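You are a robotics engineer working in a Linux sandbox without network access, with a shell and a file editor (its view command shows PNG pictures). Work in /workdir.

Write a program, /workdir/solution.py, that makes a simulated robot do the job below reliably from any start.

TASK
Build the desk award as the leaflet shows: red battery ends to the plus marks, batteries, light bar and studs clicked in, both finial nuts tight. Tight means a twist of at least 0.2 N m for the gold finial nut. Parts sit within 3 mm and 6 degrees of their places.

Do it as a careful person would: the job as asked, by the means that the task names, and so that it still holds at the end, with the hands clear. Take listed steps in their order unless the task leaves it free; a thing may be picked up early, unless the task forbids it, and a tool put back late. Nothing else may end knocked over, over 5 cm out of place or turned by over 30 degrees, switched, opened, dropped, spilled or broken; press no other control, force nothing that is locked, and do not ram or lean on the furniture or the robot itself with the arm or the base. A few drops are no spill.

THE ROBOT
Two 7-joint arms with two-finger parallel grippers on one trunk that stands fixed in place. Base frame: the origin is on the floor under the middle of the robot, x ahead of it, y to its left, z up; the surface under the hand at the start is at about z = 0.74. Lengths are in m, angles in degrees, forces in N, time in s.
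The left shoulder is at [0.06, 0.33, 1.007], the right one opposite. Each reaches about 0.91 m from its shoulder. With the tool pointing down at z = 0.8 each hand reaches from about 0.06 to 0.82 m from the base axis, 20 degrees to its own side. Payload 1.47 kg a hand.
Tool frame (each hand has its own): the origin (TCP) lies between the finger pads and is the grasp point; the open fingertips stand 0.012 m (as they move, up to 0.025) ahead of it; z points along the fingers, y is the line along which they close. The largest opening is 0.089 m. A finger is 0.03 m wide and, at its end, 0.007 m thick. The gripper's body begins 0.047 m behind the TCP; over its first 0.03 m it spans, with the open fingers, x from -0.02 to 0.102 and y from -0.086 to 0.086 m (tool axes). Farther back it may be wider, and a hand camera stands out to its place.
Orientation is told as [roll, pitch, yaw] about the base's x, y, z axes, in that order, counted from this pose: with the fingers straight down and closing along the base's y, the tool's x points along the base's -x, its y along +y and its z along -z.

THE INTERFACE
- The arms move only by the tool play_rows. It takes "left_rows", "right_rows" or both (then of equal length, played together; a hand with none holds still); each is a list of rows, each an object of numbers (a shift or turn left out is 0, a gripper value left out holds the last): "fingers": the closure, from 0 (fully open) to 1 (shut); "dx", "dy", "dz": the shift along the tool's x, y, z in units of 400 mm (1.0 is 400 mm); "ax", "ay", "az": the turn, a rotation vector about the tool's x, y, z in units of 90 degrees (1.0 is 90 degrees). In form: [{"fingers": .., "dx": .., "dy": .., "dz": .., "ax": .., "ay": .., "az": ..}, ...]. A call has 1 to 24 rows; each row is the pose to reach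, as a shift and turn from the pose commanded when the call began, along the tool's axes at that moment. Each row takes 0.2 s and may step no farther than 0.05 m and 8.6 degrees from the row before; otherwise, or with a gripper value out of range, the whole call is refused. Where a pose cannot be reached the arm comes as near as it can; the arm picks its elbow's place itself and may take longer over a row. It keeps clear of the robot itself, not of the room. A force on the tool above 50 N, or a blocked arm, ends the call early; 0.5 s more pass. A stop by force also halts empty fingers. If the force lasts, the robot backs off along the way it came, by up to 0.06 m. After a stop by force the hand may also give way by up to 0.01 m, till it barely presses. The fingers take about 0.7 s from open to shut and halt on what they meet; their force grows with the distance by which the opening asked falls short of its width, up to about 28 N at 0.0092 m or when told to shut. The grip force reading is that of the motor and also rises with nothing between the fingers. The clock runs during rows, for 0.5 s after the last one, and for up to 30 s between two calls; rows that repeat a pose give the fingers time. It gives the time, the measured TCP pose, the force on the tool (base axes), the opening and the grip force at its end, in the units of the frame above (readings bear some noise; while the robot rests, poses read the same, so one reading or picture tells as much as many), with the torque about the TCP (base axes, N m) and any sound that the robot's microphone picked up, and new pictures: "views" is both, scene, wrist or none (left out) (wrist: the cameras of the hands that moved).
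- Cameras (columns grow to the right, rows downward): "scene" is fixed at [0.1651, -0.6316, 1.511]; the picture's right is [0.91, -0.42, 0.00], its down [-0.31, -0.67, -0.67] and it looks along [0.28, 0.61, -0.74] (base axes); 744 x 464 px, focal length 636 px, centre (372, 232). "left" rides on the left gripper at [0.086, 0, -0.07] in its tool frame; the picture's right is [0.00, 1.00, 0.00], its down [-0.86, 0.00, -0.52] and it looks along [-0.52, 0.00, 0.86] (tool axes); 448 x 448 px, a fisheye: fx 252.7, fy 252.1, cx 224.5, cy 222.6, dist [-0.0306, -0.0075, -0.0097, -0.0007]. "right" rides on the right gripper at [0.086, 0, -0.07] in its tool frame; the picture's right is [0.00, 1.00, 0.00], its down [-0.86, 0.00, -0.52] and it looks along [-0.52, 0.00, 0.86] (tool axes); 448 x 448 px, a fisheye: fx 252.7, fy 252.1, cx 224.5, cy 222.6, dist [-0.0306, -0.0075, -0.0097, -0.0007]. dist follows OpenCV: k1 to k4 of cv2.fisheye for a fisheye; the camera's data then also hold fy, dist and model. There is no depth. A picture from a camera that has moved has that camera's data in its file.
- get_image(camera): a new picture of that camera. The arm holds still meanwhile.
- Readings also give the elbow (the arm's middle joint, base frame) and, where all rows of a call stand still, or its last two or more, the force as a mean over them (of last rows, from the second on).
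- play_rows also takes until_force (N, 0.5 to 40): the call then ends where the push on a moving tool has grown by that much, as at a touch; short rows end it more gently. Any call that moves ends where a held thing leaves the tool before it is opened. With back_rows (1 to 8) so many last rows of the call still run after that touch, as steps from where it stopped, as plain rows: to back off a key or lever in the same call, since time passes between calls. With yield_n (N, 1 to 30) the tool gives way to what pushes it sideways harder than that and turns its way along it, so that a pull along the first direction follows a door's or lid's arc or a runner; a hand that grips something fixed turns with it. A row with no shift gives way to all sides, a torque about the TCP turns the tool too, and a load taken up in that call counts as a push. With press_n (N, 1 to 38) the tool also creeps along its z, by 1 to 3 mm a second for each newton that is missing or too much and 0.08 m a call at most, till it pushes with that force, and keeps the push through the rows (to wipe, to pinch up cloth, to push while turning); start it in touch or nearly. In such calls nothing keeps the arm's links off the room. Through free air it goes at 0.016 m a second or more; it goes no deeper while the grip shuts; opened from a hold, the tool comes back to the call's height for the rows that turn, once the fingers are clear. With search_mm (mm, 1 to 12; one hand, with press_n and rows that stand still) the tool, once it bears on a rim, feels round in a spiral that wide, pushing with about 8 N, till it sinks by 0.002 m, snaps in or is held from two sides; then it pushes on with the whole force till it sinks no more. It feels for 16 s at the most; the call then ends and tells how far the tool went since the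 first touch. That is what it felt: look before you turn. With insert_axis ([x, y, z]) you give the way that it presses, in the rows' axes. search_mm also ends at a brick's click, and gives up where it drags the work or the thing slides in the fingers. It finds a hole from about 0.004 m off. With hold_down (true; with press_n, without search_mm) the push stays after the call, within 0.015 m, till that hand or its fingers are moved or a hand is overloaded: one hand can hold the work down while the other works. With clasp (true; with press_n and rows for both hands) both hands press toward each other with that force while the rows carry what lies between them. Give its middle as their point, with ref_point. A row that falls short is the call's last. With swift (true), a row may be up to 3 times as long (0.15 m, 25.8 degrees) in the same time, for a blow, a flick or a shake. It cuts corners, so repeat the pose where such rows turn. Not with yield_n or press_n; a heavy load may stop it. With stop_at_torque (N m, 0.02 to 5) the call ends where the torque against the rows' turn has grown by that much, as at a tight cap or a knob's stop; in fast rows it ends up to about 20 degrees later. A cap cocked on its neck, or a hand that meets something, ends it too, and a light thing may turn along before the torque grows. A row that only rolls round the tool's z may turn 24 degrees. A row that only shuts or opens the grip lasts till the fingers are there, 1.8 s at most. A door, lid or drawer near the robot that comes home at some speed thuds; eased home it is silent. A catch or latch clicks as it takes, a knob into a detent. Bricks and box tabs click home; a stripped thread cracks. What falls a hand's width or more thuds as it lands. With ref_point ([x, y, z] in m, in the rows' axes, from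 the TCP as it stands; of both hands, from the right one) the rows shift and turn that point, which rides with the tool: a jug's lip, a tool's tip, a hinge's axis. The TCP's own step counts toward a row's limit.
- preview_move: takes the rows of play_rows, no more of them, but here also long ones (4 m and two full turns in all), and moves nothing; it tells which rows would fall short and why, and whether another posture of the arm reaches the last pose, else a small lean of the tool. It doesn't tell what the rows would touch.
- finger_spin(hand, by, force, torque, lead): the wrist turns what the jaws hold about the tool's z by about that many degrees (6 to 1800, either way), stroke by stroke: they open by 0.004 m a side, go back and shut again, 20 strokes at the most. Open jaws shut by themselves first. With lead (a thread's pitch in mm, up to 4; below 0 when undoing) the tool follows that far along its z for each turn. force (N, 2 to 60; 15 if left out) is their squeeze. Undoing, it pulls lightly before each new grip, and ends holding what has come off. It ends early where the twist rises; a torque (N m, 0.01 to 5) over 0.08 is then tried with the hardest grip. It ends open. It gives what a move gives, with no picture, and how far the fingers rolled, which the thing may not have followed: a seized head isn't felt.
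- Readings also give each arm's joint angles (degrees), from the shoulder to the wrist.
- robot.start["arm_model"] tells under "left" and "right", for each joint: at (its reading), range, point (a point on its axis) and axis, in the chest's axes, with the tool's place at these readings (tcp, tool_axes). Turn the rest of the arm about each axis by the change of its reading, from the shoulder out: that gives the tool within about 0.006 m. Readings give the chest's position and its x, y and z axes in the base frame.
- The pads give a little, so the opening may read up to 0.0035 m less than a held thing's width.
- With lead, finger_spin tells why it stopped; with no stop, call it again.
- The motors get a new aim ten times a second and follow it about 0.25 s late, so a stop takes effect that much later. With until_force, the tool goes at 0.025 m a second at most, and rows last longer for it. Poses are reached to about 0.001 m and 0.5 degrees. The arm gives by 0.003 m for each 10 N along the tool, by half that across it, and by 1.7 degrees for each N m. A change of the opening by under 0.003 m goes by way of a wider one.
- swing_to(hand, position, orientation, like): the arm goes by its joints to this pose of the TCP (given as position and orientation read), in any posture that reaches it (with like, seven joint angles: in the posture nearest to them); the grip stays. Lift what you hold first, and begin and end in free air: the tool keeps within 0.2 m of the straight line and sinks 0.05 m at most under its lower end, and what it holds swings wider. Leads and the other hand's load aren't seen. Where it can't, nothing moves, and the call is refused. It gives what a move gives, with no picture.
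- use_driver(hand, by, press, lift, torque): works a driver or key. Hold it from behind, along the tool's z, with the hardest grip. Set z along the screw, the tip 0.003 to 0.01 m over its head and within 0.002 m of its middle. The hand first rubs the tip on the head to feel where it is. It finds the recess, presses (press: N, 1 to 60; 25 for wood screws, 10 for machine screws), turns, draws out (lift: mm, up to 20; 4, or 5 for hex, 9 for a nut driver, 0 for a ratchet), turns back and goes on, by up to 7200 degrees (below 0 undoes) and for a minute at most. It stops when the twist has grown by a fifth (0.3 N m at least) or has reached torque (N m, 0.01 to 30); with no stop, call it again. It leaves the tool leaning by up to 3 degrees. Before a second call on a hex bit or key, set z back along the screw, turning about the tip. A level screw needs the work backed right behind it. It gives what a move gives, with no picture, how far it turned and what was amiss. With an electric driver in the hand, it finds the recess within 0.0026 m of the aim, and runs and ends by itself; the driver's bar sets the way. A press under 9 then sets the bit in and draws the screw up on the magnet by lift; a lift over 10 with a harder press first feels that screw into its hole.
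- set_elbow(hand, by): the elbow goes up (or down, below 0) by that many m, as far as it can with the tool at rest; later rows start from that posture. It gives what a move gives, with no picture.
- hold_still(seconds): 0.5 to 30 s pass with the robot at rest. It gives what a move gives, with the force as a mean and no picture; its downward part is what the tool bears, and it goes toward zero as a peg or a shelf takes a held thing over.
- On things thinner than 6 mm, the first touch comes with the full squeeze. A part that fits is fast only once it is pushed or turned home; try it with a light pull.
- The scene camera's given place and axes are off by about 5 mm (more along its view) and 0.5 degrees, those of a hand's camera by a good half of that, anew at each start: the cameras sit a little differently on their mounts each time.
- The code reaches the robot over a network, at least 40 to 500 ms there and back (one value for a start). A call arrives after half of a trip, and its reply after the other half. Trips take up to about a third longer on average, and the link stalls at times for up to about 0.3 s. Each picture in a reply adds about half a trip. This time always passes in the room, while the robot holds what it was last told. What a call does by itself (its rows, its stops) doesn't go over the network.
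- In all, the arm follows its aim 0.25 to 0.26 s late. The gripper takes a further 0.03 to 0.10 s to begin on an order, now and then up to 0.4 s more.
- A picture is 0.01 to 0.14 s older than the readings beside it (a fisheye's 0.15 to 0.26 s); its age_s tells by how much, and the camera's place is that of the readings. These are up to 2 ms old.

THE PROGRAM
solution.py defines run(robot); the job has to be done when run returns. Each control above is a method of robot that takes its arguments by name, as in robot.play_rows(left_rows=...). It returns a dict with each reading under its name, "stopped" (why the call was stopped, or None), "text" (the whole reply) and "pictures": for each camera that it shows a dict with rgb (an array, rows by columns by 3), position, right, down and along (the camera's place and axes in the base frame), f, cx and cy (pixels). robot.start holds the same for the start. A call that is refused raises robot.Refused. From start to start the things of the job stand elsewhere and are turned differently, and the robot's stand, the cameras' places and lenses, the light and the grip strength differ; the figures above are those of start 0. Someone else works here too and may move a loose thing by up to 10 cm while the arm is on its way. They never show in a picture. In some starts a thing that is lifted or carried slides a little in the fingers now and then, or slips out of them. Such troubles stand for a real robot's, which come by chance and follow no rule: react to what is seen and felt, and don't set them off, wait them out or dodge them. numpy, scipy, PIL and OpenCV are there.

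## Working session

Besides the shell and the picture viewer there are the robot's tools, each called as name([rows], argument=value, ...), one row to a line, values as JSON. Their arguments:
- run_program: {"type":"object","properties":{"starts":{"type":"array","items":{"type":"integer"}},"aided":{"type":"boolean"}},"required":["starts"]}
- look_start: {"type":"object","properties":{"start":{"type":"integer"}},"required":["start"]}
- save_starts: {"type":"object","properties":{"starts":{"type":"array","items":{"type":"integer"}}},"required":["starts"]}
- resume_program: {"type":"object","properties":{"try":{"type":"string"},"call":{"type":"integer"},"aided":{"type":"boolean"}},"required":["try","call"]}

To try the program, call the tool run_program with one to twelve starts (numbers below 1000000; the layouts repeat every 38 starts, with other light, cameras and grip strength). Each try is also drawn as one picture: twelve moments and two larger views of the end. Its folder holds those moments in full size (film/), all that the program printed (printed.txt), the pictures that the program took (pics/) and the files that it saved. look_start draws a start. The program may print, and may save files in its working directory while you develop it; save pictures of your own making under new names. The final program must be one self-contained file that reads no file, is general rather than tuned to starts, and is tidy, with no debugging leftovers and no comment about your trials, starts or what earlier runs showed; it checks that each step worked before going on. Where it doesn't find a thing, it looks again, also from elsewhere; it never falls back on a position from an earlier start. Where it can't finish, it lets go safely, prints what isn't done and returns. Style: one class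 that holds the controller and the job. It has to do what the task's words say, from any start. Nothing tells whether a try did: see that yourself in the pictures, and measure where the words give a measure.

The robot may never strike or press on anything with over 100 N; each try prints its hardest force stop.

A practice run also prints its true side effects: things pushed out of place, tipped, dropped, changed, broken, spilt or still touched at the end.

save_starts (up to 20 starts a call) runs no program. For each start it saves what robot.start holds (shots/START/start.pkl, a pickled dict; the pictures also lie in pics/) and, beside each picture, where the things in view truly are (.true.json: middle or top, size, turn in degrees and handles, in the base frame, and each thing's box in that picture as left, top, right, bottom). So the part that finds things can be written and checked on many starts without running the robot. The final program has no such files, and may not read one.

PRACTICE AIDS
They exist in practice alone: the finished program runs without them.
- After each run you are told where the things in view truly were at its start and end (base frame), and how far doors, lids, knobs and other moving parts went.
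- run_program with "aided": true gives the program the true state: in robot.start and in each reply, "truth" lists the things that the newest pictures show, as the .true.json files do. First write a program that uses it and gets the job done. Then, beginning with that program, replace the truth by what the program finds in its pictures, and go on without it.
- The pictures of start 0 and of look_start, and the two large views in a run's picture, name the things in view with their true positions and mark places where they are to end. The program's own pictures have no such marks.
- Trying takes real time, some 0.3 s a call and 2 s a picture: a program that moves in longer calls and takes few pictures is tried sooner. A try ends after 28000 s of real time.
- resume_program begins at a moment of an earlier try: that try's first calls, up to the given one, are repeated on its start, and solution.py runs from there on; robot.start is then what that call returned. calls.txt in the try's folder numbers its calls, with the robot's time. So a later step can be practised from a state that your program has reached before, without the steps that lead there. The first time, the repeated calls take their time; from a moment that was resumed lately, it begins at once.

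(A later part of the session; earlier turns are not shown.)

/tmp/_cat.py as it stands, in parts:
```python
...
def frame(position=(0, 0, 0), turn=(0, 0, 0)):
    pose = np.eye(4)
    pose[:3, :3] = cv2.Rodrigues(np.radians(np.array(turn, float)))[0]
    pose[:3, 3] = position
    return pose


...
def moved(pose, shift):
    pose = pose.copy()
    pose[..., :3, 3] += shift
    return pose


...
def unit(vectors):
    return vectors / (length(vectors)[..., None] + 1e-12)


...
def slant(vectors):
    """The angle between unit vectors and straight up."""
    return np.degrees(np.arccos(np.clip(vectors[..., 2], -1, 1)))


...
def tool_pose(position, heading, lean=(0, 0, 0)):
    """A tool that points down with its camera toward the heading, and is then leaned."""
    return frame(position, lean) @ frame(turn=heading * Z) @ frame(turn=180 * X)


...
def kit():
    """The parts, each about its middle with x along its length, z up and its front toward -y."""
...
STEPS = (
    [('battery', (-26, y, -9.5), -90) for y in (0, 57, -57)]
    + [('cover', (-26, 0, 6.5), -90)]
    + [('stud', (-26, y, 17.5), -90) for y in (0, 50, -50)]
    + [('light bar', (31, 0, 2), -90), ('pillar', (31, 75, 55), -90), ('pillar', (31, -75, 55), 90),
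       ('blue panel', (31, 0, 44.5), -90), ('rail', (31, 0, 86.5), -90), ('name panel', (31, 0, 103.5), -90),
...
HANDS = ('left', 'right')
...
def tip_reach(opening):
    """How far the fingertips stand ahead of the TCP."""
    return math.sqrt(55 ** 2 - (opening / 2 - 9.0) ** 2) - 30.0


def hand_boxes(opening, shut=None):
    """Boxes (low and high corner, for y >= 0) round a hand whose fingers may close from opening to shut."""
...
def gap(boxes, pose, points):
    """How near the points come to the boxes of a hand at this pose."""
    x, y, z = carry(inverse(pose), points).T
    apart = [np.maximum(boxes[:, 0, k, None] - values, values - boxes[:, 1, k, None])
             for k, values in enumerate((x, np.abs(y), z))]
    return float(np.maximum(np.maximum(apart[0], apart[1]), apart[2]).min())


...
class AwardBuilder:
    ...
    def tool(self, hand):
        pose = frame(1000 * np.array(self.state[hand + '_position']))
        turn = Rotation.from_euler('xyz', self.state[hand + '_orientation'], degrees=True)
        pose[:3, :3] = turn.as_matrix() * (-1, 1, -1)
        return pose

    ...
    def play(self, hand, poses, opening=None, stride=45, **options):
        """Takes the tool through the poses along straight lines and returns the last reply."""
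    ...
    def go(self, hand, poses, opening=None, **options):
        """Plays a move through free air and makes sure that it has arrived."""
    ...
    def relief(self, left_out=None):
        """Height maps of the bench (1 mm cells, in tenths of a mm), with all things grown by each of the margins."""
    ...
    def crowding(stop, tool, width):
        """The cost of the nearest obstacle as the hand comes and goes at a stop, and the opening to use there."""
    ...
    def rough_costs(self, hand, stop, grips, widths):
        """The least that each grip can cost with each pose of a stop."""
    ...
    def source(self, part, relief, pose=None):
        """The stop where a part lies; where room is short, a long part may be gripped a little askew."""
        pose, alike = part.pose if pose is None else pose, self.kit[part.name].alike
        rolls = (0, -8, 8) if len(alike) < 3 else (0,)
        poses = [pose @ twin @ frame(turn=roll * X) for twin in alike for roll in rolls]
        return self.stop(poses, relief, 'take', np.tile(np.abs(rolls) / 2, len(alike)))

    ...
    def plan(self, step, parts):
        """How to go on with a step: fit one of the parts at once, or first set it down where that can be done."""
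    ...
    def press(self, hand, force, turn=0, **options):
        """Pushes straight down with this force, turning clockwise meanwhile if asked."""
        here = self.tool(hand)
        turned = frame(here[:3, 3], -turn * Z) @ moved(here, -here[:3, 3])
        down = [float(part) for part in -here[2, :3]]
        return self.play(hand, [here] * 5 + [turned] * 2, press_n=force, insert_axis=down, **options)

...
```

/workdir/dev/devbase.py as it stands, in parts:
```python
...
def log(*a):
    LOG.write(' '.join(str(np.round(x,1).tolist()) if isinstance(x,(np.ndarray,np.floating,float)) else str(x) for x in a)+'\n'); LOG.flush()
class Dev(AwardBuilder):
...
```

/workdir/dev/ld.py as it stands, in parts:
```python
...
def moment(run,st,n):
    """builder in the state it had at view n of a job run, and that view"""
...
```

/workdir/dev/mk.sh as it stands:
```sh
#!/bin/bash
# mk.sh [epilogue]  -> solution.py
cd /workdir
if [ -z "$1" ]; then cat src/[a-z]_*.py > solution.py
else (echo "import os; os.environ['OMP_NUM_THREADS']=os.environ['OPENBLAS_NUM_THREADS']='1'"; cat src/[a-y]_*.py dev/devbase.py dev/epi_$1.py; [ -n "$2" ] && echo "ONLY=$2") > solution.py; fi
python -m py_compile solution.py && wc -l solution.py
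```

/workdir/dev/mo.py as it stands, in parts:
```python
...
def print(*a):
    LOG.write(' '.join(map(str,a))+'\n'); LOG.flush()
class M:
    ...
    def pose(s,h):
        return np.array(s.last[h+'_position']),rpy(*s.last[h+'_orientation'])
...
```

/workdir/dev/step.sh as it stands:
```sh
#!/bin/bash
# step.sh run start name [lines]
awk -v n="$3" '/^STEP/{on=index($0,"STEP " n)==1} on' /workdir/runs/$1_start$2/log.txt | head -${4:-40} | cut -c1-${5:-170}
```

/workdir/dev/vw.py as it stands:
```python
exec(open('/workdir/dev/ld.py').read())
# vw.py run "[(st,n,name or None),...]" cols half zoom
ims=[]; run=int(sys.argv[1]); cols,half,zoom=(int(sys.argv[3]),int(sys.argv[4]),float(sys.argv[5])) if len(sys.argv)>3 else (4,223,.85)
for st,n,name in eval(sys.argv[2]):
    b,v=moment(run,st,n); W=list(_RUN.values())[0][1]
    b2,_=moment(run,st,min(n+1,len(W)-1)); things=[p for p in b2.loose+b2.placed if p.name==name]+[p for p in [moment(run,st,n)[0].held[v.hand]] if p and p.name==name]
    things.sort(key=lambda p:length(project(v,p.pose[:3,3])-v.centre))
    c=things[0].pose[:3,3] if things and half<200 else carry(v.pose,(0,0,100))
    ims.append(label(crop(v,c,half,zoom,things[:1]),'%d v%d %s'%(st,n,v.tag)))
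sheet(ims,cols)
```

```bash
cd /workdir; dev/step.sh 016 124 nut 60 150
```

```text
STEP nut 75 t800 c378 v117 cpu58
  re nut d[0.7,0.3,-0.0] y-121 t0 s0.90 f0.92 err[-0.3,0.1,0.0] ty-33,0 v119
  plan right fit 0.9 [504.0,-450.0,754.0] > [456.0,55.0,922.0] lean [0.0,0.0] head [-11.0,40.0] grip [0.0,0.0,14.0] [44, 36]
  held w26.7 [0.4,0.0,-0.4] t817 c387 v120
  gauge [0.0,0.0,0.0] err[-0.2,-0.1,-0.5] ty19,0 v120
  sink [0.4,1.1,9.4] F [-0.0,1.0,1.0] c393
   >> 394 row 7 (right hand): it sank and bears again, or is held from two sides
  press 10 {'search_mm': 3} [-0.4,-0.4,6.1] F [1.0,0.0,0.0] c394
  sink [-0.4,-0.4,6.1] F [-0.0,0.0,1.0] c395
  press 4 {'turn': 50} [-0.1,-0.4,5.8] F [-0.0,-1.0,4.0] c396
   >> 397  fingers rolled=600.0 [455.5,55.8,939.9] [0.7, 0.1, 109.8]
   >> 402  fingers rolled=600.0 [455.5,54.7,939.1] [-0.8, -0.3, -130.9]
   >> 407  fingers rolled=600.0 [455.5,54.9,937.9] [-1.0, -0.1, 169.0]
   >> 412 the twist at the wrist rose to the torque asked for fingers rolled=326.0 [455.9,55.5,937.3] [0.2, 0.7, -117.5]
  check [-0.7,0.3,-0.1] [0.0,0.0,0.0] f0.85 s0.94 TRUE[0.3,-0.5,0.0] y0 t0 v123
STEP nut -75 t1021 c415 v123 cpu59
  over [205.0,-185.0,753.0] [] t1021 c415 v123
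  re nut d[-0.5,-0.0,-1.4] y-69 t77 s0.88 f0.58 err[4.8,1.1,-6.6] ty131,22 v126
  over [205.0,-185.0,751.0] [] t1031 c420 v126
  re nut d[0.2,-0.1,0.2] y-67 t74 s0.87 f0.60 err[5.0,1.0,-6.3] ty131,22 v129
  over [205.0,-185.0,752.0] [] t1037 c423 v129
  re nut d[-0.2,-0.3,-0.7] y-72 t74 s0.88 f0.64 err[4.8,0.7,-7.0] ty131,22 v132
  re nut d[0.8,-1.8,0.0] y-71 t73 s0.62 f0.58 err[5.6,-1.1,-7.0] ty131,22 v134
  over [206.0,-187.0,751.0] [] t1062 c432 v134
  re nut d[-0.8,1.5,0.1] y-72 t72 s0.90 f0.61 err[4.8,0.5,-6.9] ty131,22 v137
  SETBACK no way is seen to take the nut t1079 c437 v137
  re nut d[1.5,-0.9,0.2] y-72 t72 s0.45 f0.62 err[6.3,-0.4,-6.7] ty131,22 v139
  over [206.0,-186.0,751.0] [] t1101 c445 v139
  re nut d[-1.3,1.2,-0.4] y-71 t71 s0.91 f0.62 err[5.0,0.7,-7.1] ty131,22 v142
  over [205.0,-185.0,751.0] [] t1119 c450 v142
  re nut d[-0.0,0.1,0.7] y-65 t66 s0.91 f0.65 err[5.0,0.8,-6.4] ty131,22 v145
  re nut d[1.1,-0.7,0.3] y-62 t63 s0.47 f0.54 err[6.0,0.1,-6.1] ty131,22 v147
  plan left relay 8.6 [206.0,-186.0,752.0] > [306.0,0.0,763.0] lean [48.0,15.0] head [179.0,-60.0] grip [-13.0,0.0,15.0] [44, 36]
  held w27.1 [-0.1,0.0,0.2] t1151 c463 v148
  gauge [-0.1,-0.1,0.0] err[-8.7,0.1,-0.5] ty-144,85 v148
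  sink [0.3,-0.1,3.7] F [-0.0,0.0,-0.0] c468
  re nut d[-1.2,-7.8,-0.5] y-62 t89 s0.77 f0.63 err[0.2,0.1,-0.5] ty-139,85 v151
  over [305.0,-8.0,762.0] [] t1179 c475 v151
  re nut d[-0.9,1.2,0.0] y-47 t89 s0.78 f0.76 err[-0.7,1.2,-0.5] ty-139,85 v154
  over [304.0,-7.0,763.0] [] t1197 c484 v154
  re nut d[0.0,-0.2,0.0] y-47 t89 s0.78 f0.83 err[-0.6,1.0,-0.5] ty-139,85 v157
  over [304.0,-7.0,763.0] [] t1211 c489 v157
  re nut d[-0.2,0.0,-0.0] y-50 t89 s0.79 f0.81 err[-0.8,1.0,-0.5] ty-139,85 v160
  over [304.0,-7.0,763.0] [] t1225 c494 v160
  re nut d[0.1,-0.0,-0.0] y-49 t89 s0.78 f0.79 err[-0.7,1.0,-0.5] ty-139,85 v163
  SETBACK no way is seen to take the nut t1239 c499 v163
  over [304.0,-7.0,763.0] [] t1239 c499 v163
  re nut d[-0.2,0.0,0.0] y-49 t89 s0.80 f0.81 err[-0.8,1.1,-0.5] ty-139,85 v166
  over [304.0,-7.0,763.0] [] t1253 c504 v166
  re nut d[0.1,-0.0,-0.0] y-48 t89 s0.79 f0.80 err[-0.7,1.0,-0.5] ty-139,85 v169
  over [304.0,-7.0,763.0] [] t1267 c509 v169
  re nut d[-0.0,0.0,0.0] y-47 t89 s0.79 f0.78 err[-0.8,1.0,-0.5] ty-139,85 v172
  over [304.0,-7.0,763.0] [] t1281 c514 v172
  re nut d[0.2,0.1,-0.0] y-48 t89 s0.79 f0.79 err[-0.5,1.1,-0.5] ty-139,85 v175
  over [304.0,-7.0,763.0] [] t1296 c519 v175
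  re nut d[-0.2,0.1,0.0] y-48 t89 s0.78 f0.81 err[-0.7,1.2,-0.5] ty-139,85 v178
  SETBACK no way is seen to take the nut t1309 c524 v178
  over [304.0,-7.0,763.0] [] t1309 c524 v178
  re nut d[0.1,-0.1,0.0] y-47 t89 s0.78 f0.83 err[-0.7,1.2,-0.5] ty-139,85 v181
  over [304.0,-7.0,763.0] [] t1323 c529 v181
```

```bash
cd /workdir; timeout 200 python dev/vw.py 16 "[(124,126,'nut'),(124,124,'nut'),(124,134,'nut'),(124,147,'nut'),(124,148,'nut'),(124,151,'nut'),(124,152,'nut'),(124,154,'nut')]" 4 50 3; cat dev/truth.py; ls runs/016_start124; cat runs/016_start124/printed.txt | head
```

```text
NAMES={'battery cell':'battery','cover':'cover','stud':'stud','light':'light bar','pillar':'pillar','play':'blue panel','rail':'rail','name':'name panel','beam':'beam','crest':'crest','nut':'nut'}
def tname(t):
    for k,v in NAMES.items():
        if k in t['name']: return v
def tpose(t): return frame(1000*np.array(t['centre']),t['yaw']*Z)
def tbase(tr):
    p=max([t for t in tr if 'pillar' in t['name']],key=lambda t:t['centre'][1])['centre']
    return frame((round((p[0]*1000-80)/25)*25,round((p[1]*1000+190)/10)*10,779))
calls.txt
film
film.png
log.txt
pics
printed.txt
solution.py
views.pkl
world.pkl
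Stopped: no way is seen to take the nut. Not done: nut.
```

View /workdir/tmp/a.png

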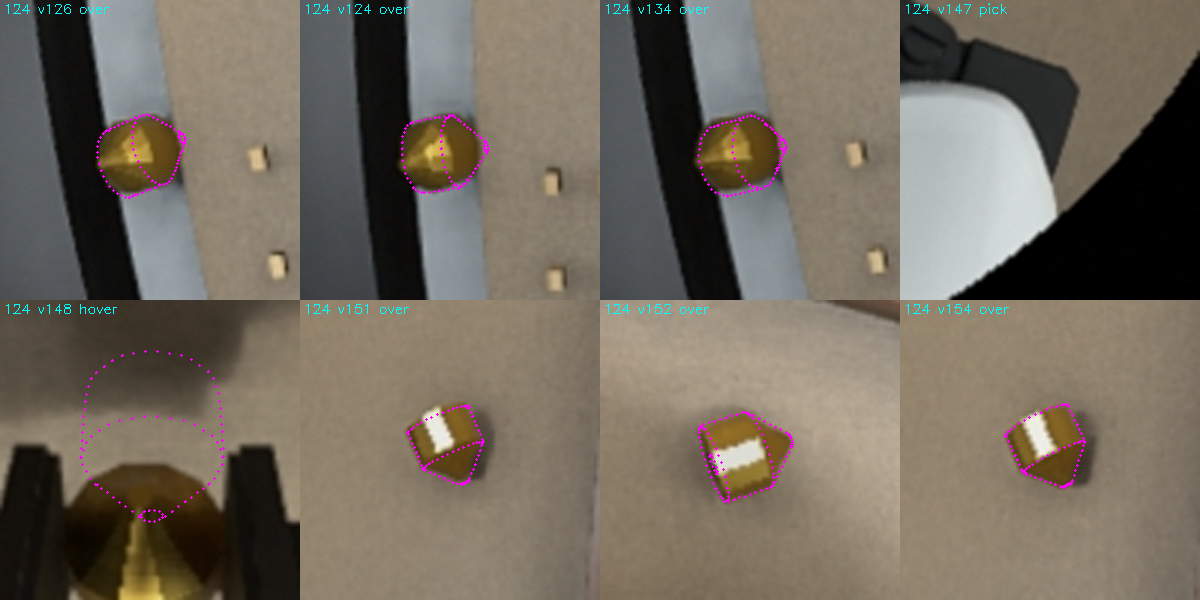

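```bash
cd /workdir; dev/step.sh 016 125 beam 40 150; dev/step.sh 016 125 crest 24 150; echo; dev/step.sh 016 126 name 14 150; echo; dev/step.sh 016 136 battery 60 130 | grep -v "^  over" | head -40; cat dev/t_dbg.py
```

```text
STEP beam 0 t817 c341 v108 cpu55
  re beam d[0.2,0.6,-0.0] y89 t0 s0.92 f0.86 err[0.8,1.1,0.1] ty-90,0 v110
  plan right fit 0.3 [404.0,-69.0,756.0] > [557.0,-70.0,901.0] lean [0.0,0.0] head [90.0,90.0] grip [0.0,0.0,20.0] [48, 39]
  held w30.1 [1.4,0.0,-0.7] t838 c349 v111
   >> 350 stopped in row 7 (right hand): the held thing left the tool
  SETBACK stopped in row 7 (right hand): the held thing left the tool; the commanded pose is now the measured one t841 c350 v111
  over [465.0,-66.0,913.0] ['beam'] t846 c353 v111
  found beam [400.0,-67.0,756.0] y89 t0 s0.82 f0.74
  re beam d[1.4,-0.8,-0.1] y90 t0 s0.85 f0.85 err[0.8,-0.0,-0.1] ty-90,0 v116
  plan left fit 0.5 [402.0,-68.0,756.0] > [557.0,-70.0,901.0] lean [0.0,0.0] head [-90.0,-90.0] grip [-20.0,0.0,20.0] [48, 39]
  held w30.1 [-0.3,0.0,-0.0] t880 c367 v117
   >> 368 stopped in row 8 (left hand): the held thing left the tool
  SETBACK stopped in row 8 (left hand): the held thing left the tool; the commanded pose is now the measured one t882 c368 v117
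  over [486.0,-53.0,930.0] ['beam'] t888 c371 v117
  found beam [402.0,-63.0,756.0] y92 t0 s0.89 f0.75
  re beam d[0.6,0.3,0.0] y92 t0 s0.91 f0.85 err[0.5,1.3,0.1] ty-87,0 v122
  plan right fit 0.8 [403.0,-63.0,756.0] > [557.0,-70.0,901.0] lean [0.0,0.0] head [93.0,90.0] grip [0.0,0.0,20.0] [48, 39]
  held w30.0 [0.7,0.0,0.1] t929 c388 v123
  gauge [-0.2,-0.1,0.2] err[1.8,-0.3,-1.0] ty-90,0 v123
  sink [-0.0,-0.2,4.5] F [0.0,-0.0,0.0] c394
   >> 395 row 7 (right hand): it sank and bears again, or is held from two sides
  press 10 {'search_mm': 3} [-1.2,0.4,0.6] F [1.0,0.0,1.0] c395
  sink [-1.2,0.2,0.6] F [1.0,1.0,0.0] c396
  check [-0.9,0.0,0.3] [-0.0,-0.0,-1.0] f0.85 s0.98 TRUE[-1.6,-1.4,0.0] y-90 t0 v126
STEP crest 0 t957 c399 v126 cpu60
  re crest d[0.2,0.8,-0.0] y88 t0 s0.91 f0.72 err[-0.0,0.8,0.5] ty-90,0 v128
  plan right fit 0.4 [550.0,-399.0,781.0] > [557.0,-70.0,929.0] lean [0.0,0.0] head [-91.0,90.0] grip [0.0,0.0,25.0] [28, 19]
  held w10.2 [-0.0,0.0,0.2] t983 c412 v129
  gauge [-0.0,-0.0,0.0] err[-2.8,-10.4,-25.1] ty92,21 v129
   >> 418 stopped in row 3 (right hand): the held thing left the tool thud
  SETBACK stopped in row 3 (right hand): the held thing left the tool; the commanded pose is now the measured one t995 c418 v130
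  over [554.0,-69.0,960.0] ['crest'] t1000 c421 v130
  found crest [642.0,-33.0,780.0] y-79 t45 s0.81 f0.46
  over [642.0,-33.0,780.0] [] t1011 c424 v133
  re crest d[0.2,-5.9,-9.0] y-115 t70 s0.91 f0.62 err[1.9,0.4,2.1] ty83,72 v136
  over [642.0,-39.0,771.0] [] t1026 c429 v136
  re crest d[0.1,0.4,0.0] y-115 t71 s0.90 f0.62 err[2.0,0.8,2.1] ty83,72 v139
  over [642.0,-38.0,771.0] [] t1043 c436 v139
  re crest d[0.1,-0.3,-0.0] y-118 t72 s0.90 f0.61 err[2.1,0.5,2.1] ty83,72 v142
  over [642.0,-39.0,771.0] [] t1060 c443 v142
  re crest d[-0.1,0.1,-0.0] y63 t72 s0.92 f0.66 err[2.0,0.5,2.0] ty83,72 v145
  over [642.0,-38.0,771.0] [] t1075 c448 v145
  re crest d[0.1,0.1,-0.2] y62 t72 s0.91 f0.63 err[2.1,0.6,1.9] ty83,72 v148
  SETBACK no way is seen to take the crest t1092 c455 v148
  over [642.0,-38.0,771.0] [] t1092 c455 v148
  re crest d[-0.3,0.1,0.3] y64 t71 s0.92 f0.66 err[1.8,0.8,2.2] ty83,72 v151
  over [642.0,-38.0,771.0] [] t1109 c462 v151
  re crest d[-1.2,0.1,-0.7] y82 t72 s0.81 f0.69 err[0.6,0.9,1.5] ty83,72 v154

STEP name panel 0 t726 c341 v102 cpu59
  over [244.0,357.0,746.0] [] t726 c341 v102
  re name panel d[-0.8,0.0,0.2] y-101 t105 s0.94 f0.80 err[0.1,0.7,0.1] ty-101,106 v105
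  over [243.0,357.0,746.0] [] t743 c347 v105
  re name panel d[-0.1,0.2,-0.0] y78 t104 s0.94 f0.78 err[0.1,1.0,0.1] ty-101,106 v108
  over [243.0,357.0,746.0] [] t759 c354 v108
  re name panel d[0.1,0.0,0.5] y78 t108 s0.94 f0.80 err[0.1,1.0,0.6] ty-101,106 v111
  over [243.0,357.0,747.0] [] t775 c361 v111
  re name panel d[0.0,-0.0,-0.9] y78 t104 s0.92 f0.77 err[0.2,1.0,-0.3] ty-101,106 v114
  over [243.0,357.0,746.0] [] t792 c368 v114
  re name panel d[-0.3,-0.1,0.4] y78 t104 s0.94 f0.79 err[-0.2,0.9,0.0] ty-101,106 v117
  SETBACK no way is seen to take the name panel t808 c375 v117
  over [243.0,357.0,746.0] [] t808 c375 v117
  re name panel d[0.2,0.1,-0.3] y78 t104 s0.93 f0.79 err[0.1,1.0,-0.2] ty-101,106 v120

STEP battery 0 t94 c33 v16 cpu28
  re battery d[0.2,-0.2,0.4] y-171 t0 s0.92 f0.82 err[0.5,0.1,0.4] ty-170,0 v18
  plan right fit 0.2 [400.0,-389.0,756.0] > [499.0,-20.0,770.0] lean [1.0,0.0] head [9.0,90.0] grip [0.0,0.0,21.0] [32, 23]
  held w13.8 [-0.2,0.0,0.5] t141 c43 v19
  gauge [0.1,0.4,2.4] err[0.0,0.0,-0.1] ty-90,1 v19
  sink [0.2,0.6,5.4] F [1.0,-0.0,-1.0] c49
   >> 50  snap
  press 12  [0.1,0.7,1.0] F [-4.0,-4.0,12.0] c50
  check [1.3,0.4,0.8] [-2.0,-0.0,1.0] f0.67 s0.78 TRUE[-0.2,0.0,1.5] y-90 t2 v22
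STEP battery 57 t160 c53 v22 cpu29
  re battery d[1.7,0.3,-0.1] y-170 t0 s-0.03 f0.50 err[-95.2,-0.2,-0.0] ty-173,11 v24
  MISSING ['battery']
  found battery [440.0,-178.0,756.0] y-173 t0 s0.86 f0.88
  re battery d[0.4,-0.1,0.0] y-173 t0 s0.94 f0.84 err[0.7,0.5,0.0] ty-173,11 v29
  plan right relay 2.7 [441.0,-178.0,756.0] > [460.0,-322.0,756.0] lean [3.0,15.0] head [97.0,0.0] grip [0.0,-6.0,21.0] [68, 59]
  held w50.0 [0.1,0.0,-0.7] t204 c71 v30
  gauge [-0.1,-0.1,-0.0] err[0.3,0.1,-0.5] ty90,29 v30
  sink [0.6,0.2,0.5] F [0.0,-0.0,-1.0] c75
  re battery d[0.8,0.5,-0.5] y89 t0 s0.88 f0.82 err[-0.6,0.7,-0.0] ty90,22 v33
  plan right fit 1.6 [461.0,-321.0,756.0] > [499.0,37.0,770.0] lean [0.0,12.0] head [-91.0,90.0] grip [0.0,0.0,21.0] [32, 23]
  held w14.3 [-0.5,0.0,0.4] t231 c84 v34
  gauge [0.3,0.2,0.1] err[-1.3,-0.1,0.0] ty-90,12 v34
  sink [0.4,-0.4,4.5] F [1.0,1.0,-2.0] c88
   >> 89  snap
  press 12  [0.6,-0.5,-0.3] F [-4.0,-4.0,9.0] c89
  check [0.6,0.4,0.1] [0.0,0.0,0.0] f0.62 s0.81 TRUE[-0.2,0.0,0.5] y-90 t11 v37
STEP battery -57 t250 c92 v37 cpu39
  re battery d[-0.0,0.4,-0.0] y-79 t0 s0.87 f0.87 err[0.5,0.6,-0.0] ty-79,0 v40
  re battery d[-0.1,-0.2,-0.0] y-79 t0 s0.90 f0.86 err[0.4,0.5,-0.0] ty-79,0 v43
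  re battery d[-0.2,0.3,0.0] y-79 t0 s0.88 f0.85 err[0.2,0.8,-0.0] ty-79,0 v46
  re battery d[0.1,-0.3,-0.0] y-78 t0 s0.85 f0.88 err[0.3,0.5,-0.0] ty-79,0 v48
  re battery d[0.1,0.1,0.0] y-79 t0 s0.86 f0.85 err[0.4,0.6,0.0] ty-79,0 v51
  SETBACK no way is seen to take the battery t322 c116 v51
  re battery d[-0.0,0.1,0.0] y-79 t0 s0.88 f0.85 err[0.4,0.7,0.0] ty-79,0 v54
  re battery d[-0.2,0.0,-0.0] y-79 t0 s0.87 f0.87 err[0.3,0.7,0.0] ty-79,0 v57
  re battery d[0.1,-0.2,-0.0] y-79 t0 s0.88 f0.86 err[0.4,0.5,-0.0] ty-79,0 v60
  re battery d[0.1,0.2,-0.0] y-79 t0 s0.85 f0.84 err[0.5,0.7,-0.0] ty-79,0 v63
  re battery d[0.2,0.1,0.0] y-79 t0 s0.87 f0.84 err[0.6,0.8,0.0] ty-79,0 v66
  SETBACK no way is seen to take the battery t402 c147 v66
  re battery d[-0.2,-0.5,-0.0] y-78 t0 s0.84 f0.81 err[0.4,0.3,-0.0] ty-79,0 v68
exec(open('/workdir/dev/t_plan2.py').read().split("if __name__")[0])
for st,k in eval(sys.argv[1]):
    b=simulate(st,k); step=STEPS[k]; part=[p for p in b.loose if p.name==step[0]][0]; relief=b.relief(part); G=b.grips[part.name]
    src=b.source(part,relief); rest=b.stop(b.resting_poses(part,frame(),relief),relief,'rest')
    for h in HANDS:
        c0=b.rough_costs(h,src,G.poses,G.widths).min(1); c1=b.rough_costs(h,rest,G.poses,G.widths).min(1)
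        ang=lambda m:sorted(set(np.round(slant(-G.poses[m,:3,2])).astype(int).tolist()))
        both=np.isfinite(c0+c1); print(st,h,'src',ang(np.isfinite(c0)),'rest',ang(np.isfinite(c1)),'both',both.sum(),(c0+c1+G.costs).min().round(1))
        for g in np.argsort(c0+c1+G.costs)[:min(3,both.sum())]:
            cs=b.rough_costs(h,src,G.poses[g:g+1],G.widths[g:g+1])[0]; cr=b.rough_costs(h,rest,G.poses[g:g+1],G.widths[g:g+1])[0]
            print('   ',G.poses[g,:3,3].round(),c0[g].round(1),c1[g].round(1),b.crowding(src,src.poses[cs.argmin()]@G.poses[g],G.widths[g]),b.crowding(rest,rest.poses[cr.argmin()]@G.poses[g],G.widths[g]),round(gap(hand_boxes(G.widths[g]+2),G.poses[g],part.solid.cloud),1))
```

```bash
cd /workdir; timeout 200 python dev/vw.py 16 "[(125,129,'crest'),(125,131,'crest'),(125,133,'crest'),(125,136,'crest'),(126,103,'name panel'),(126,105,'name panel'),(136,38,'battery'),(136,40,'battery')]" 4 223 0.7; sed -n '/^STEP beam/,$p' runs/016_start125/calls.txt | head -3; sed -n '405,420p' runs/016_start125/calls.txt | cut -c1-260
```

```text
405 972.2 s play_rows
406 973.2 s set_elbow
407 975.2 s play_rows
408 977.2 s play_rows
409 978.5 s play_rows
410 979.9 s play_rows
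411 981.0 s play_rows
412 983.0 s play_rows
413 984.2 s play_rows
414 985.3 s set_elbow
415 990.9 s play_rows
416 992.4 s play_rows
417 994.1 s play_rows
418 995.5 s play_rows
419 997.1 s play_rows
420 998.9 s play_rows
```

View /workdir/tmp/a.png

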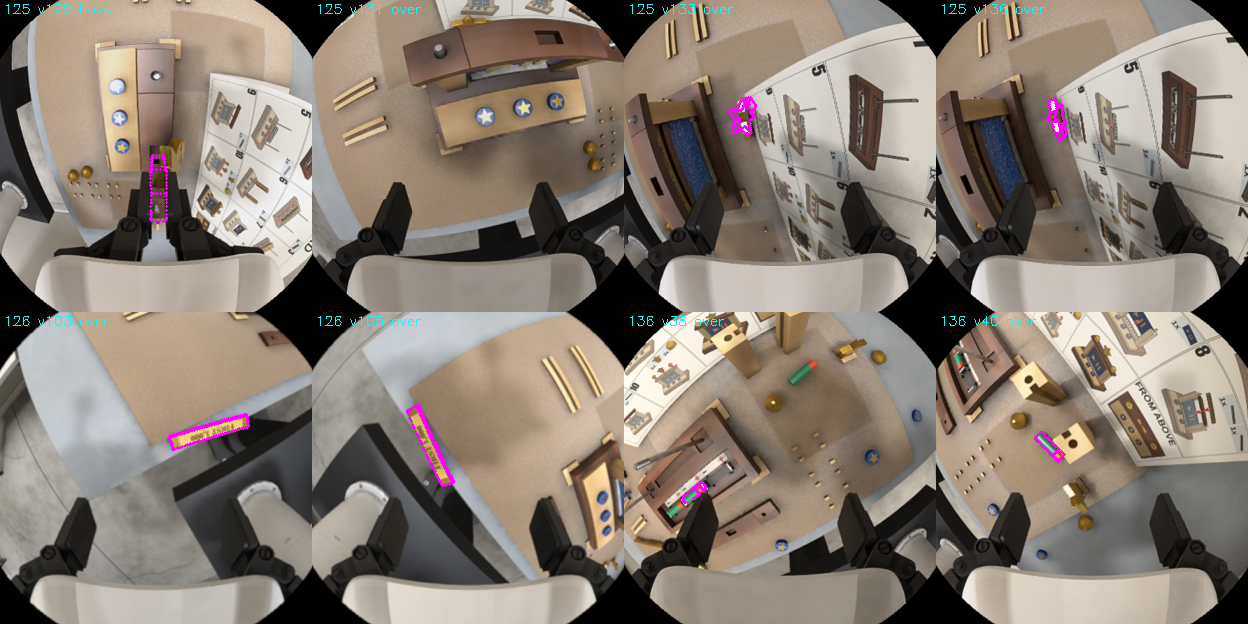

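```bash
cd /workdir; for f in runs/01[3-6]_start*/log.txt; do awk -v f=${f:5:12} '/^STEP/{st=$2" "$3} /^  plan/{pl=$5" "$7} /^  held/{th=$(NF-2)} /SETBACK.*(left the tool|slipped out)/{print f, st, pl, "held", th, "lost", $(NF-2); w=1} w&&/^  found/{print "      ->",$0; w=0}' $f; done | cut -c1-130; ls -d runs/01[3-6]_start* | wc -l; cat dev/t_plan2.py
```

```text
015_start76/ battery -57 [293.0,67.0,756.0] [449.0,73.0,770.0] held t291 lost t293
      ->   found battery [312.0,68.0,756.0] y-64 t0 s0.89 f0.72
015_start86/ cover 0 [269.0,231.0,760.0] [398.0,-20.0,785.0] held t368 lost t371
      ->   found cover [325.0,154.0,760.0] y-90 t0 s0.85 f0.62
016_start117 cover 0 [270.0,380.0,761.0] [399.0,130.0,785.0] held t338 lost t341
      ->   found cover [282.0,372.0,760.0] y-98 t0 s0.91 f0.87
016_start125 beam 0 [404.0,-69.0,756.0] [557.0,-70.0,901.0] held t838 lost t841
      ->   found beam [400.0,-67.0,756.0] y89 t0 s0.82 f0.74
016_start125 beam 0 [402.0,-68.0,756.0] [557.0,-70.0,901.0] held t880 lost t882
      ->   found beam [402.0,-63.0,756.0] y92 t0 s0.89 f0.75
016_start125 crest 0 [550.0,-399.0,781.0] [557.0,-70.0,929.0] held t983 lost t995
      ->   found crest [642.0,-33.0,780.0] y-79 t45 s0.81 f0.46
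28
exec(open('/workdir/dev/ld.py').read())
def setup(st):
    b=builder(); b.base.pose=CAL[st][0].copy(); b.blame={}
    b.loose=[SimpleNamespace(name=n,solid=b.kit[n].solid,pose=p) for n,p in pickle.load(open('/workdir/tmp/fine%d.pkl'%st,'rb'))]; return b
def lean(p): return [int(slant(-(q@p.grip)[:3,2])) for q in p.poses]
def simulate(st,until=None):
    b=setup(st); out=['%d L%d'%(st,st%38)]; t0=time.time()
    for k,step in enumerate(STEPS):
        if k==until: return b
        parts=[p for p in b.loose if p.name==step[0]]
        for _ in range(3):
            p=b.plan(step,parts)
            if not p: out.append('NONE %d %s %s'%(k,step[0],[(q.pose[:3,3].round().astype(int).tolist(),int(slant(q.pose[:3,2]))) for q in parts])); part=parts[0]; break
            part=p.part; kind=p.stops[1].kind
            if kind!='fit' or p.cost>11: out.append('%s %s %s %.0f%s'%(kind,step[0],p.hand[0],p.cost,lean(p)))
            if kind=='fit': break
            if kind=='offer':
                b.forget(part); p=b.plan_taking(p); b.loose.append(part); out.append('take %s'%(p and '%.0f%s'%(p.cost,lean(p))))
                if not p: break
            part.pose=b.settled(part,p.poses[1])
        b.forget(part); part.pose=b.goal(step); b.placed.append(part)
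    if until is None: print(' | '.join(out).replace(', ',','),'%.0fs'%(time.time()-t0),flush=True)
if __name__=='__main__':
    for st in eval(sys.argv[1]): simulate(st)
```

```bash
cd /workdir; cat > dev/t_why.py <<'E'
exec(open('/workdir/dev/ld.py').read())
# t_why.py "[(run,st,view,stepindex),..]"
for run,st,n,k in eval(sys.argv[1]):
    b,v=moment(run,st,n); step=STEPS[k]; part=[p for p in b.loose if p.name==step[0]][0]; relief=b.relief(part); G=b.grips[part.name]
    print('==',st,part.name,(part.pose[:3,3]-b.base.pose[:3,3]).round(),part.pose[:3,3].round(),'up',part.pose[:3,2].round(2),'x',part.pose[:3,0].round(2))
    src=b.source(part,relief); sl=b.kit[part.name].rights_itself
    rest=b.rest(part,relief,[frame(turn=t*unit(X+.23*Y)) for t in {0,sl}],[0]*len({0,sl}))
    for h in HANDS:
        c0=b.rough_costs(h,src,G.poses,G.widths).min(1); c1=b.rough_costs(h,rest,G.poses,G.widths).min(1)
        ang=lambda m:sorted(set(np.round(slant(-G.poses[m,:3,2])).astype(int).tolist()))
        both=np.isfinite(c0+c1); print(st,h,'src',ang(np.isfinite(c0)),'rest',ang(np.isfinite(c1)),'both',both.sum(),(c0+c1+G.costs).min().round(1))
        for g in np.argsort(c0+c1+G.costs)[:min(3,both.sum())]:
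            cs=b.rough_costs(h,src,G.poses[g:g+1],G.widths[g:g+1])[0]; cr=b.rough_costs(h,rest,G.poses[g:g+1],G.widths[g:g+1])[0]
            print('   ',G.poses[g,:3,3].round(),c0[g].round(1),c1[g].round(1),b.crowding(src,src.poses[cs.argmin()]@G.poses[g],G.widths[g]),b.crowding(rest,rest.poses[cr.argmin()]@G.poses[g],G.widths[g]),round(gap(hand_boxes(G.widths[g]+2),G.poses[g],part.solid.cloud),1))
    t=time.time(); p=b.plan(step,[part]); print('plan',p and (p.hand,p.stops[1].kind,round(p.cost,1),p.poses[1][:3,3].round(),p.poses[1][:3,2].round(2)),'%.1fs'%(time.time()-t))
E
timeout 500 python dev/t_why.py "[(16,124,160,16),(16,126,110,12),(16,125,145,14),(16,136,45,2)]"
```

```text
== 124 nut [-120.   13.  -16.] [304.  -7. 763.] up [ 0.5  -0.87  0.  ] x [ 0. -0. -1.]
124 left src [60, 75, 90, 105, 120, 135, 150] rest [0, 8, 15, 30, 45, 60] both 0 inf
124 right src [45, 60, 75, 90, 105, 120, 135] rest [0, 8, 15, 30, 45, 60] both 0 inf
plan None 0.6s
== 126 name panel [-231.  277.  -33.] [243. 357. 746.] up [-0.95  0.2  -0.25] x [0.2  0.98 0.04]
126 left src [] rest [0, 8, 15, 30, 45, 60] both 0 inf
126 right src [] rest [0, 8, 15, 30, 45, 60] both 0 inf
plan None 0.3s
== 125 crest [116.  31.  -8.] [642. -38. 771.] up [0.09 0.95 0.31] x [ 0.14  0.29 -0.95]
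125 left src [30, 75, 90] rest [0, 8, 15, 30, 45, 60] both 4 6.4
    [21.  0. 22.] 2.5 1.2 (inf, None) (0, 19) 1.0
    [-21.   0.  22.] 2.5 1.2 (inf, None) (0, 19) 1.0
    [-21.   0.  22.] 2.7 1.2 (inf, None) (inf, None) 1.0
125 right src [75, 90] rest [0, 8, 15, 30, 45, 60] both 0 inf
plan None 0.2s
== 136 battery [  29. -249.  -23.] [ 554. -270.  756.] up [-0.  0.  1.] x [ 0.19 -0.98  0.  ]
136 left src [0, 8, 15, 30, 45, 60, 75, 90, 105, 120, 135, 150, 165, 180] rest [0, 8, 15, 30, 45, 60] both 18 8.7
    [ 0.  6. 21.] 7.0 0.3 (inf, None) (0, 59) 1.0
    [ 0.  8. 20.] 6.9 0.1 (inf, None) (0, 59) 1.0
    [ 0. 11. 19.] 7.3 0.0 (inf, None) (0, 59) 1.0
136 right src [0, 8, 15, 30, 45, 60, 75, 90, 105, 120, 135, 150, 165, 180] rest [0, 8, 15, 30, 45, 60] both 77 0.0
    [ 0.  0. 19.] 0.0 0.0 (inf, None) (0, 59) 1.0
    [ 0.  3. 18.] 0.0 0.1 (inf, None) (0, 59) 1.0
    [ 0. -3. 18.] 0.0 0.1 (inf, None) (0, 59) 1.0
plan None 1.6s
```

```bash
cd /workdir; grep -l "pop" runs/01[3-6]*/log.txt; sed -n '/^STEP light/,/^STEP beam/p' runs/016_start142/log.txt | grep -v "^  re \|^  over" | cut -c1-140; f=$(grep -l pop runs/013*/log.txt | head -1); echo $f; grep -B4 -A6 pop $f | cut -c1-140
```

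```text
runs/013_start31/log.txt
runs/016_start142/log.txt
STEP light bar 0 t566 c226 v71 cpu48
  plan left offer 6.1 [243.0,137.0,748.0] > [420.0,0.0,1000.0] lean [0.0,45.0] head [-81.0,0.0] grip [-38.0,21.0,0.0] [34, 25]
  held w16.3 [0.4,0.0,0.1] t593 c238 v74
  gauge [1.3,0.9,-1.5]  v74
  passed w14.8 [-0.5,0.0,-0.8] > [390.0,-308.0,748.0] grip [38.0,0.0,21.0] t626 c252 v76
  gauge [-0.3,-0.4,-0.1]  v76
  sink [0.8,0.3,0.5] F [1.0,1.0,0.0] c257
  plan right fit 2.4 [391.0,-307.0,748.0] > [506.0,81.0,781.0] lean [0.0,6.0] head [-0.0,90.0] grip [18.0,0.0,27.0] [33, 24]
  held w15.2 [-0.5,0.0,-0.8] t654 c267 v80
  gauge [0.5,1.2,-0.5]  v80
  sink [0.2,0.1,4.7] F [0.0,-1.0,1.0] c274
  check [-2.9,0.1,1.7] [-0.0,2.0,-0.0] f0.96 s0.99  v83
   >> 280  6 (right hand): the force on the tool changed by as much as was asked snap
  check [-1.2,1.0,0.4] [-1.0,-1.0,-0.0] f0.98 s0.95  v84
STEP pillar 75 t685 c282 v84 cpu51
  plan left fit 0.7 [555.0,-109.0,809.0] > [506.0,156.0,834.0] lean [0.0,0.0] head [0.0,-0.0] grip [0.0,0.0,51.0] [44, 35]
  held w26.2 [0.0,0.0,-0.1] t709 c291 v87
  gauge [-1.4,0.2,0.4] err[-0.2,-0.6,0.4] ty-90,0 v87
  sink [-0.8,-1.3,3.3] F [-4.0,2.0,1.0] c298
  press 10 {'search_mm': 3} [-0.7,-1.8,-0.9] F [-7.0,2.0,7.0] c299
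  sink [-0.3,-1.6,-0.9] F [-0.0,-0.0,1.0] c300
  check [-0.1,-0.3,-0.1] [0.0,-0.0,0.0] f0.79 s0.89 TRUE[0.6,-1.3,-0.0] y-90 t0 v90
STEP pillar -75 t750 c303 v90 cpu53
  plan right fit 0.1 [556.0,-179.0,809.0] > [506.0,6.0,834.0] lean [0.0,0.0] head [0.0,-0.0] grip [0.0,0.0,51.0] [44, 35]
  held w25.8 [0.0,0.0,-0.3] t773 c312 v93
  gauge [-0.3,-0.2,0.2] err[0.5,-0.4,-0.6] ty90,0 v93
  sink [-0.3,-1.1,0.3] F [0.0,-2.0,0.0] c316
  check [-1.0,0.1,-0.3] [-0.0,-0.0,0.0] f0.83 s0.86 TRUE[-0.3,-1.3,0.0] y90 t0 v96
STEP blue panel 0 t791 c319 v96 cpu55
  plan left fit 0.4 [549.0,331.0,784.0] > [506.0,81.0,824.0] lean [0.0,0.0] head [-90.0,-90.0] grip [0.0,0.0,38.0] [26, 17]
  held w7.6 [0.1,0.0,-0.8] t815 c328 v99
  gauge [-0.1,-0.1,-0.1] err[-0.9,-0.0,-0.4] ty-89,0 v99
  sink [-0.2,0.5,1.0] F [-3.0,-0.0,-0.0] c335
  check [-0.4,0.6,0.7] [1.0,0.0,0.0] f0.56 s0.53 TRUE[-0.3,-1.3,0.5] y-90 t0 v102
STEP rail 0 t837 c338 v102 cpu56
  plan left fit 1.4 [436.0,386.0,756.0] > [506.0,81.0,866.0] lean [0.0,0.0] head [89.0,-90.0] grip [-20.0,0.0,21.0] [34, 25]
  held w15.9 [0.2,0.0,-0.0] t857 c347 v105
  gauge [-0.0,-0.0,-0.1] err[1.2,0.2,-0.7] ty-90,0 v105
  sink [-0.5,-0.4,6.6] F [-1.0,-2.0,1.0] c354
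   >> 355  row 7 (left hand): it sank and bears again, or is held from two sides pop
  press 10 {'search_mm': 3} [0.3,-1.6,-3.1] F [1.0,-1.0,0.0] c355
  sink [0.8,-1.7,-3.1] F [1.0,-0.0,0.0] c356
  check [1.0,0.1,0.2] [1.0,0.0,-0.0] f0.50 s0.79 TRUE[0.7,-0.3,-0.5] y-90 t0 v108
STEP name panel 0 t884 c359 v108 cpu57
  plan left fit 1.4 [636.0,239.0,760.0] > [506.0,81.0,883.0] lean [0.0,0.0] head [93.0,-90.0] grip [0.0,0.0,20.0] [24, 15]
  held w6.0 [0.3,0.0,-0.6] t904 c367 v111
  gauge [-0.0,-0.0,0.0] err[0.7,-0.4,-1.0] ty-90,0 v111
   >> 372  10 (left hand): the force on the tool changed by as much as was asked snap
  sink [1.2,-1.4,0.7] F [-0.0,1.0,1.0] c372
  check [0.4,0.8,1.2] [1.0,1.0,0.0] f0.62 s0.97 TRUE[0.7,-0.3,-0.5] y-90 t0 v114
STEP beam 0 t923 c375 v114 cpu59
runs/013_start31/log.txt
  re name panel d[0.2,-0.4,0.1] y-77 t0 s0.60 f0.46 l0.65 err[0.0,3.3,0.5] ty-77,0 v97
  plan left fit 0.3 [557.0,342.0,759.0] > [457.0,31.0,883.0] lean [0.0,0.0] head [-77.0,-90.0] grip [0.0,0.0,20.0] [24, 15]
  held w6.2 [0.1,0.0,0.0] t604 c261 v98
  gauge firm[-0.0,-0.0,0.0] 0.20 slip[0.9,-0.9,2.0] 0.37 col[0.4,3.8,-7.7] SLID err[-3.0,-0.2,-0.0] ty-90,0 v98
   >> 267  11 (left hand): the force on the tool changed by as much as was asked pop
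  sink [-0.0,-0.2,1.1] F [-1.0,0.0,0.0] c267
  check [0.6,-0.1,0.3] [1.0,0.0,-0.0] f0.66 s-0.88 TRUE[-0.7,-2.9,-0.5] y-90 t0 v101
  SETBACK the name panel does not sit in its place t620 c270 v101
  re name panel d[-0.2,1.8,-1.0] y-90 t1 s0.23 f0.87 l-0.77 err[1.0,4.7,-0.2] ty-90,0 v103
  re name panel d[0.3,1.0,0.6] y-90 t3 s0.27 f0.75 l-0.66 err[1.3,5.7,0.4] ty-90,0 v105
  re name panel d[-0.4,1.0,0.8] y-90 t4 s0.28 f0.69 l-0.64 err[0.9,6.7,1.2] ty-90,0 v107
```

```bash
cd /workdir; python dev/ins.py 014,015,016 40 2>&1 | grep -A1 -i "^blue\|^rail\|^name" | cut -c1-900; cat dev/ins.py | head -30
```

```text
blue panel 13 searched 5
     125 s[-0.4,1.0,0.2] P[-0.9,0.5,-0.7] s[-1.0,1.0,-0.6] 3
--
rail 12 searched 2
     119 s[0.2,-0.9,1.1] P[1.7,-1.1,-0.3] s[1.6,-1.2,-0.3] 3
--
name panel 11 searched 2
     82 s[0.4,-0.8,21.3] P[0.3,-0.8,15.4] s[1.3,0.1,3.5] 7
import glob,re,sys,collections
out=collections.defaultdict(list)
for r in sys.argv[1].split(','):
  for d in sorted(glob.glob('/workdir/runs/%s_start*'%r)):
    st=d.split('start')[-1]
    for blk in open(d+'/log.txt').read().split('STEP ')[1:]:
        name=re.match(r'[a-z ]+',blk).group().strip(); seq=[]; on=False
        for l in blk.split('\n'):
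            if l.startswith('  plan'): on=' fit ' in l
            m=re.match(r'  (sink|press)[^\[]*\[([^\]]*)\]',l)
            if m and on and (m.group(1)=='sink' or 'search' in l): seq.append(('s' if m.group(1)=='sink' else 'P',m.group(2)))
        out[name].append((st,seq))
for name,L in out.items():
    bad=[(st,s) for st,s in L if any(k=='P' for k,_ in s)]
    print(name,len([1 for _,s in L if s]),'searched',len(bad))
    for st,s in bad[:int(sys.argv[2])]: print('    ',st,' '.join(k+'['+v+']' for k,v in s[:2]+s[2:][-1:]),len(s))
```

```bash
cd /workdir; cat > dev/epi_pop.py <<'E'
def run(robot):
    b=Dev(robot); h='left'
    def rep(t,r): log(t,b.tool(h)[:3,3],'F',np.array(b.state[h+'_wrist_force']),r.get('heard',''))
    top=859.5+tip_reach(0)
    for y in (0,45,-45):
        T=tool_pose((506.0,81+y,top+10),-90)
        b.go(h,[moved(T,50*Z)]*3,0); b.go(h,[T]*3,0)
        rep('touch y%d'%y,b.play(h,[moved(T,-20*Z)],stride=2,until_force=2))
        for f in (4,8,14,22,32):
            rep('press %d'%f,b.press(h,f))
        rep('up',b.go(h,[T]*3,0))
        rep('fast',b.play(h,[moved(T,-20*Z)],stride=5,until_force=5))
        rep('search',b.press(h,10,search_mm=3))
        rep('up',b.go(h,[moved(T,50*Z)]*3,0))
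E
dev/mk.sh pop
```

```text
1696 solution.py
```

resume_program(try="016_start142", call=338)

```text
start 142: the program ran to its end; ended at 952 s after 36 calls; force stops 0; side effects: none; picture: runs/017_start142/film.png
truly, at the start (base frame, m): maple battery cover middle [0.314, 0.421, 0.757], turned 106.0 degrees; grooved maple pillar middle [0.555, -0.11, 0.809], turned -90.0 degrees; grooved maple pillar middle [0.555, -0.18, 0.809], turned 90.0 degrees; blue play panel middle [0.549, 0.33, 0.784], turned -90.0 degrees; walnut middle rail middle [0.435, 0.385, 0.755], turned 89.0 degrees; gold name panel middle [0.635, 0.238, 0.759], turned 93.0 degrees; walnut top beam middle [0.353, 0.08, 0.756], turned -90.0 degrees; gold star crest middle [0.5, -0.25, 0.78], turned -90.0 degrees; green battery cell middle [0.47, -0.382, 0.747], turned 63.0 degrees; green battery cell middle [0.563, 0.03, 0.756], turned -99.0 degrees; green battery cell middle [0.418, -0.201, 0.756], turned 60.0 degrees; blue star stud middle [0.255, -0.157, 0.752], turned 90.0 degrees; blue star stud middle [0.311, -0.283, 0.754], turned -143.0 degrees; blue star stud middle [0.497, -0.121, 0.754], turned 76.0 degrees; gold finial nut middle [0.537, -0.306, 0.758], turned -59.0 degrees; gold finial nut middle [0.299, -0.02, 0.763], turned 67.0 degrees
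truly, at the end (base frame, m): maple battery cover middle [0.45, 0.08, 0.785], turned -90.0 degrees; grooved maple pillar middle [0.507, 0.155, 0.834], turned -90.0 degrees; grooved maple pillar middle [0.507, 0.005, 0.834], turned 89.0 degrees; blue play panel middle [0.506, 0.081, 0.824], turned -90.0 degrees; gold name panel middle [0.635, 0.238, 0.759], turned 93.0 degrees; walnut top beam middle [0.353, 0.08, 0.756], turned -90.0 degrees; gold star crest middle [0.5, -0.25, 0.78], turned -90.0 degrees; blue star stud middle [0.45, 0.03, 0.797], turned -162.0 degrees; blue star stud middle [0.45, 0.08, 0.797], turned -163.0 degrees; blue star stud middle [0.45, 0.13, 0.797], turned 127.0 degrees; gold finial nut middle [0.538, -0.306, 0.758], turned -61.0 degrees; gold finial nut middle [0.299, -0.02, 0.763], turned 67.0 degrees; white light bar middle [0.507, 0.08, 0.781], turned 90.0 degrees; walnut award plinth middle [0.476, 0.08, 0.833], turned -90.0 degrees; award work board middle [0.53, 0.08, 0.752], turned -90.0 degrees; award leaflet middle [0.694, -0.06, 0.882], turned -90.0 degrees
```

```bash
cd /workdir; cat runs/017_start142/log.txt | cut -c1-140
```

```text
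touch y0 [506.3, 81.0, 883.3] F [-0.4, -0.3, 0.3] 
press 4 [506.6, 81.0, 883.3] F [0.3, 0.3, 4.7] 
press 8 [506.9, 80.8, 883.4] F [-2.2, 0.2, 7.2] 
press 14 [507.3, 80.7, 883.4] F [-4.1, 2.0, 13.4] 
press 22 [507.4, 80.6, 883.3] F [-7.2, 4.1, 20.7] 
press 32 [507.5, 80.5, 882.8] F [-10.6, 5.3, 30.9] 
up [506.6, 80.5, 883.2] F [0.5, 0.7, 11.5] 
fast [506.6, 80.9, 883.3] F [1.2, 0.7, 0.6] 
   >> 11 play_rows  {'the left tool went since the first touch': [-0.0014, -0.0002, 0.0]}
search [505.3, 80.3, 883.3] F [-0.2, -2.4, 7.2] 
up [503.8, 83.3, 937.3] F [0.2, -0.4, -0.8] 
touch y45 [505.3, 124.7, 883.4] F [0.2, 0.2, 0.7] 
press 4 [505.5, 124.6, 883.3] F [0.5, 1.2, 4.0] 
press 8 [506.4, 124.7, 883.2] F [-0.2, 2.1, 6.6] 
press 14 [506.9, 124.6, 883.2] F [-3.2, 3.3, 15.3] 
press 22 [507.3, 124.3, 883.1] F [-6.0, 5.5, 21.6] 
press 32 [507.5, 124.2, 883.0] F [-10.7, 7.1, 31.3] 
up [506.1, 124.4, 883.2] F [0.4, -1.4, 11.5] 
fast [507.4, 124.8, 883.4] F [-0.4, 0.0, 1.6] 
   >> 23 play_rows  {'the left tool went since the first touch': [0.0048, 0.0014, -0.0001]}
search [513.3, 126.3, 883.1] F [-2.7, 2.8, 7.8] 
up [504.6, 124.2, 938.9] F [0.5, 0.2, -0.5] 
touch y-45 [507.9, 36.8, 883.3] F [0.8, 0.6, 1.0] 
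press 4 [507.8, 36.7, 883.3] F [-0.6, 0.1, 4.3] 
press 8 [508.5, 36.6, 883.3] F [-1.3, 3.0, 8.3] 
press 14 [508.5, 36.6, 883.2] F [-1.6, 3.1, 13.3] 
press 22 [508.7, 36.4, 883.1] F [-5.1, 6.0, 21.2] 
press 32 [508.9, 36.2, 883.0] F [-10.7, 8.8, 31.9] 
up [507.1, 36.7, 883.0] F [0.1, 3.3, 14.8] 
fast [509.1, 36.5, 883.5] F [0.1, 0.7, 2.1] 
   >> 35 play_rows  {'the left tool went since the first touch': [0.0018, 0.002, 0.0]}
search [511.6, 38.5, 883.4] F [-1.7, -3.8, 6.3] 
up [506.3, 37.6, 939.0] F [-0.2, -0.1, -0.3] 
```

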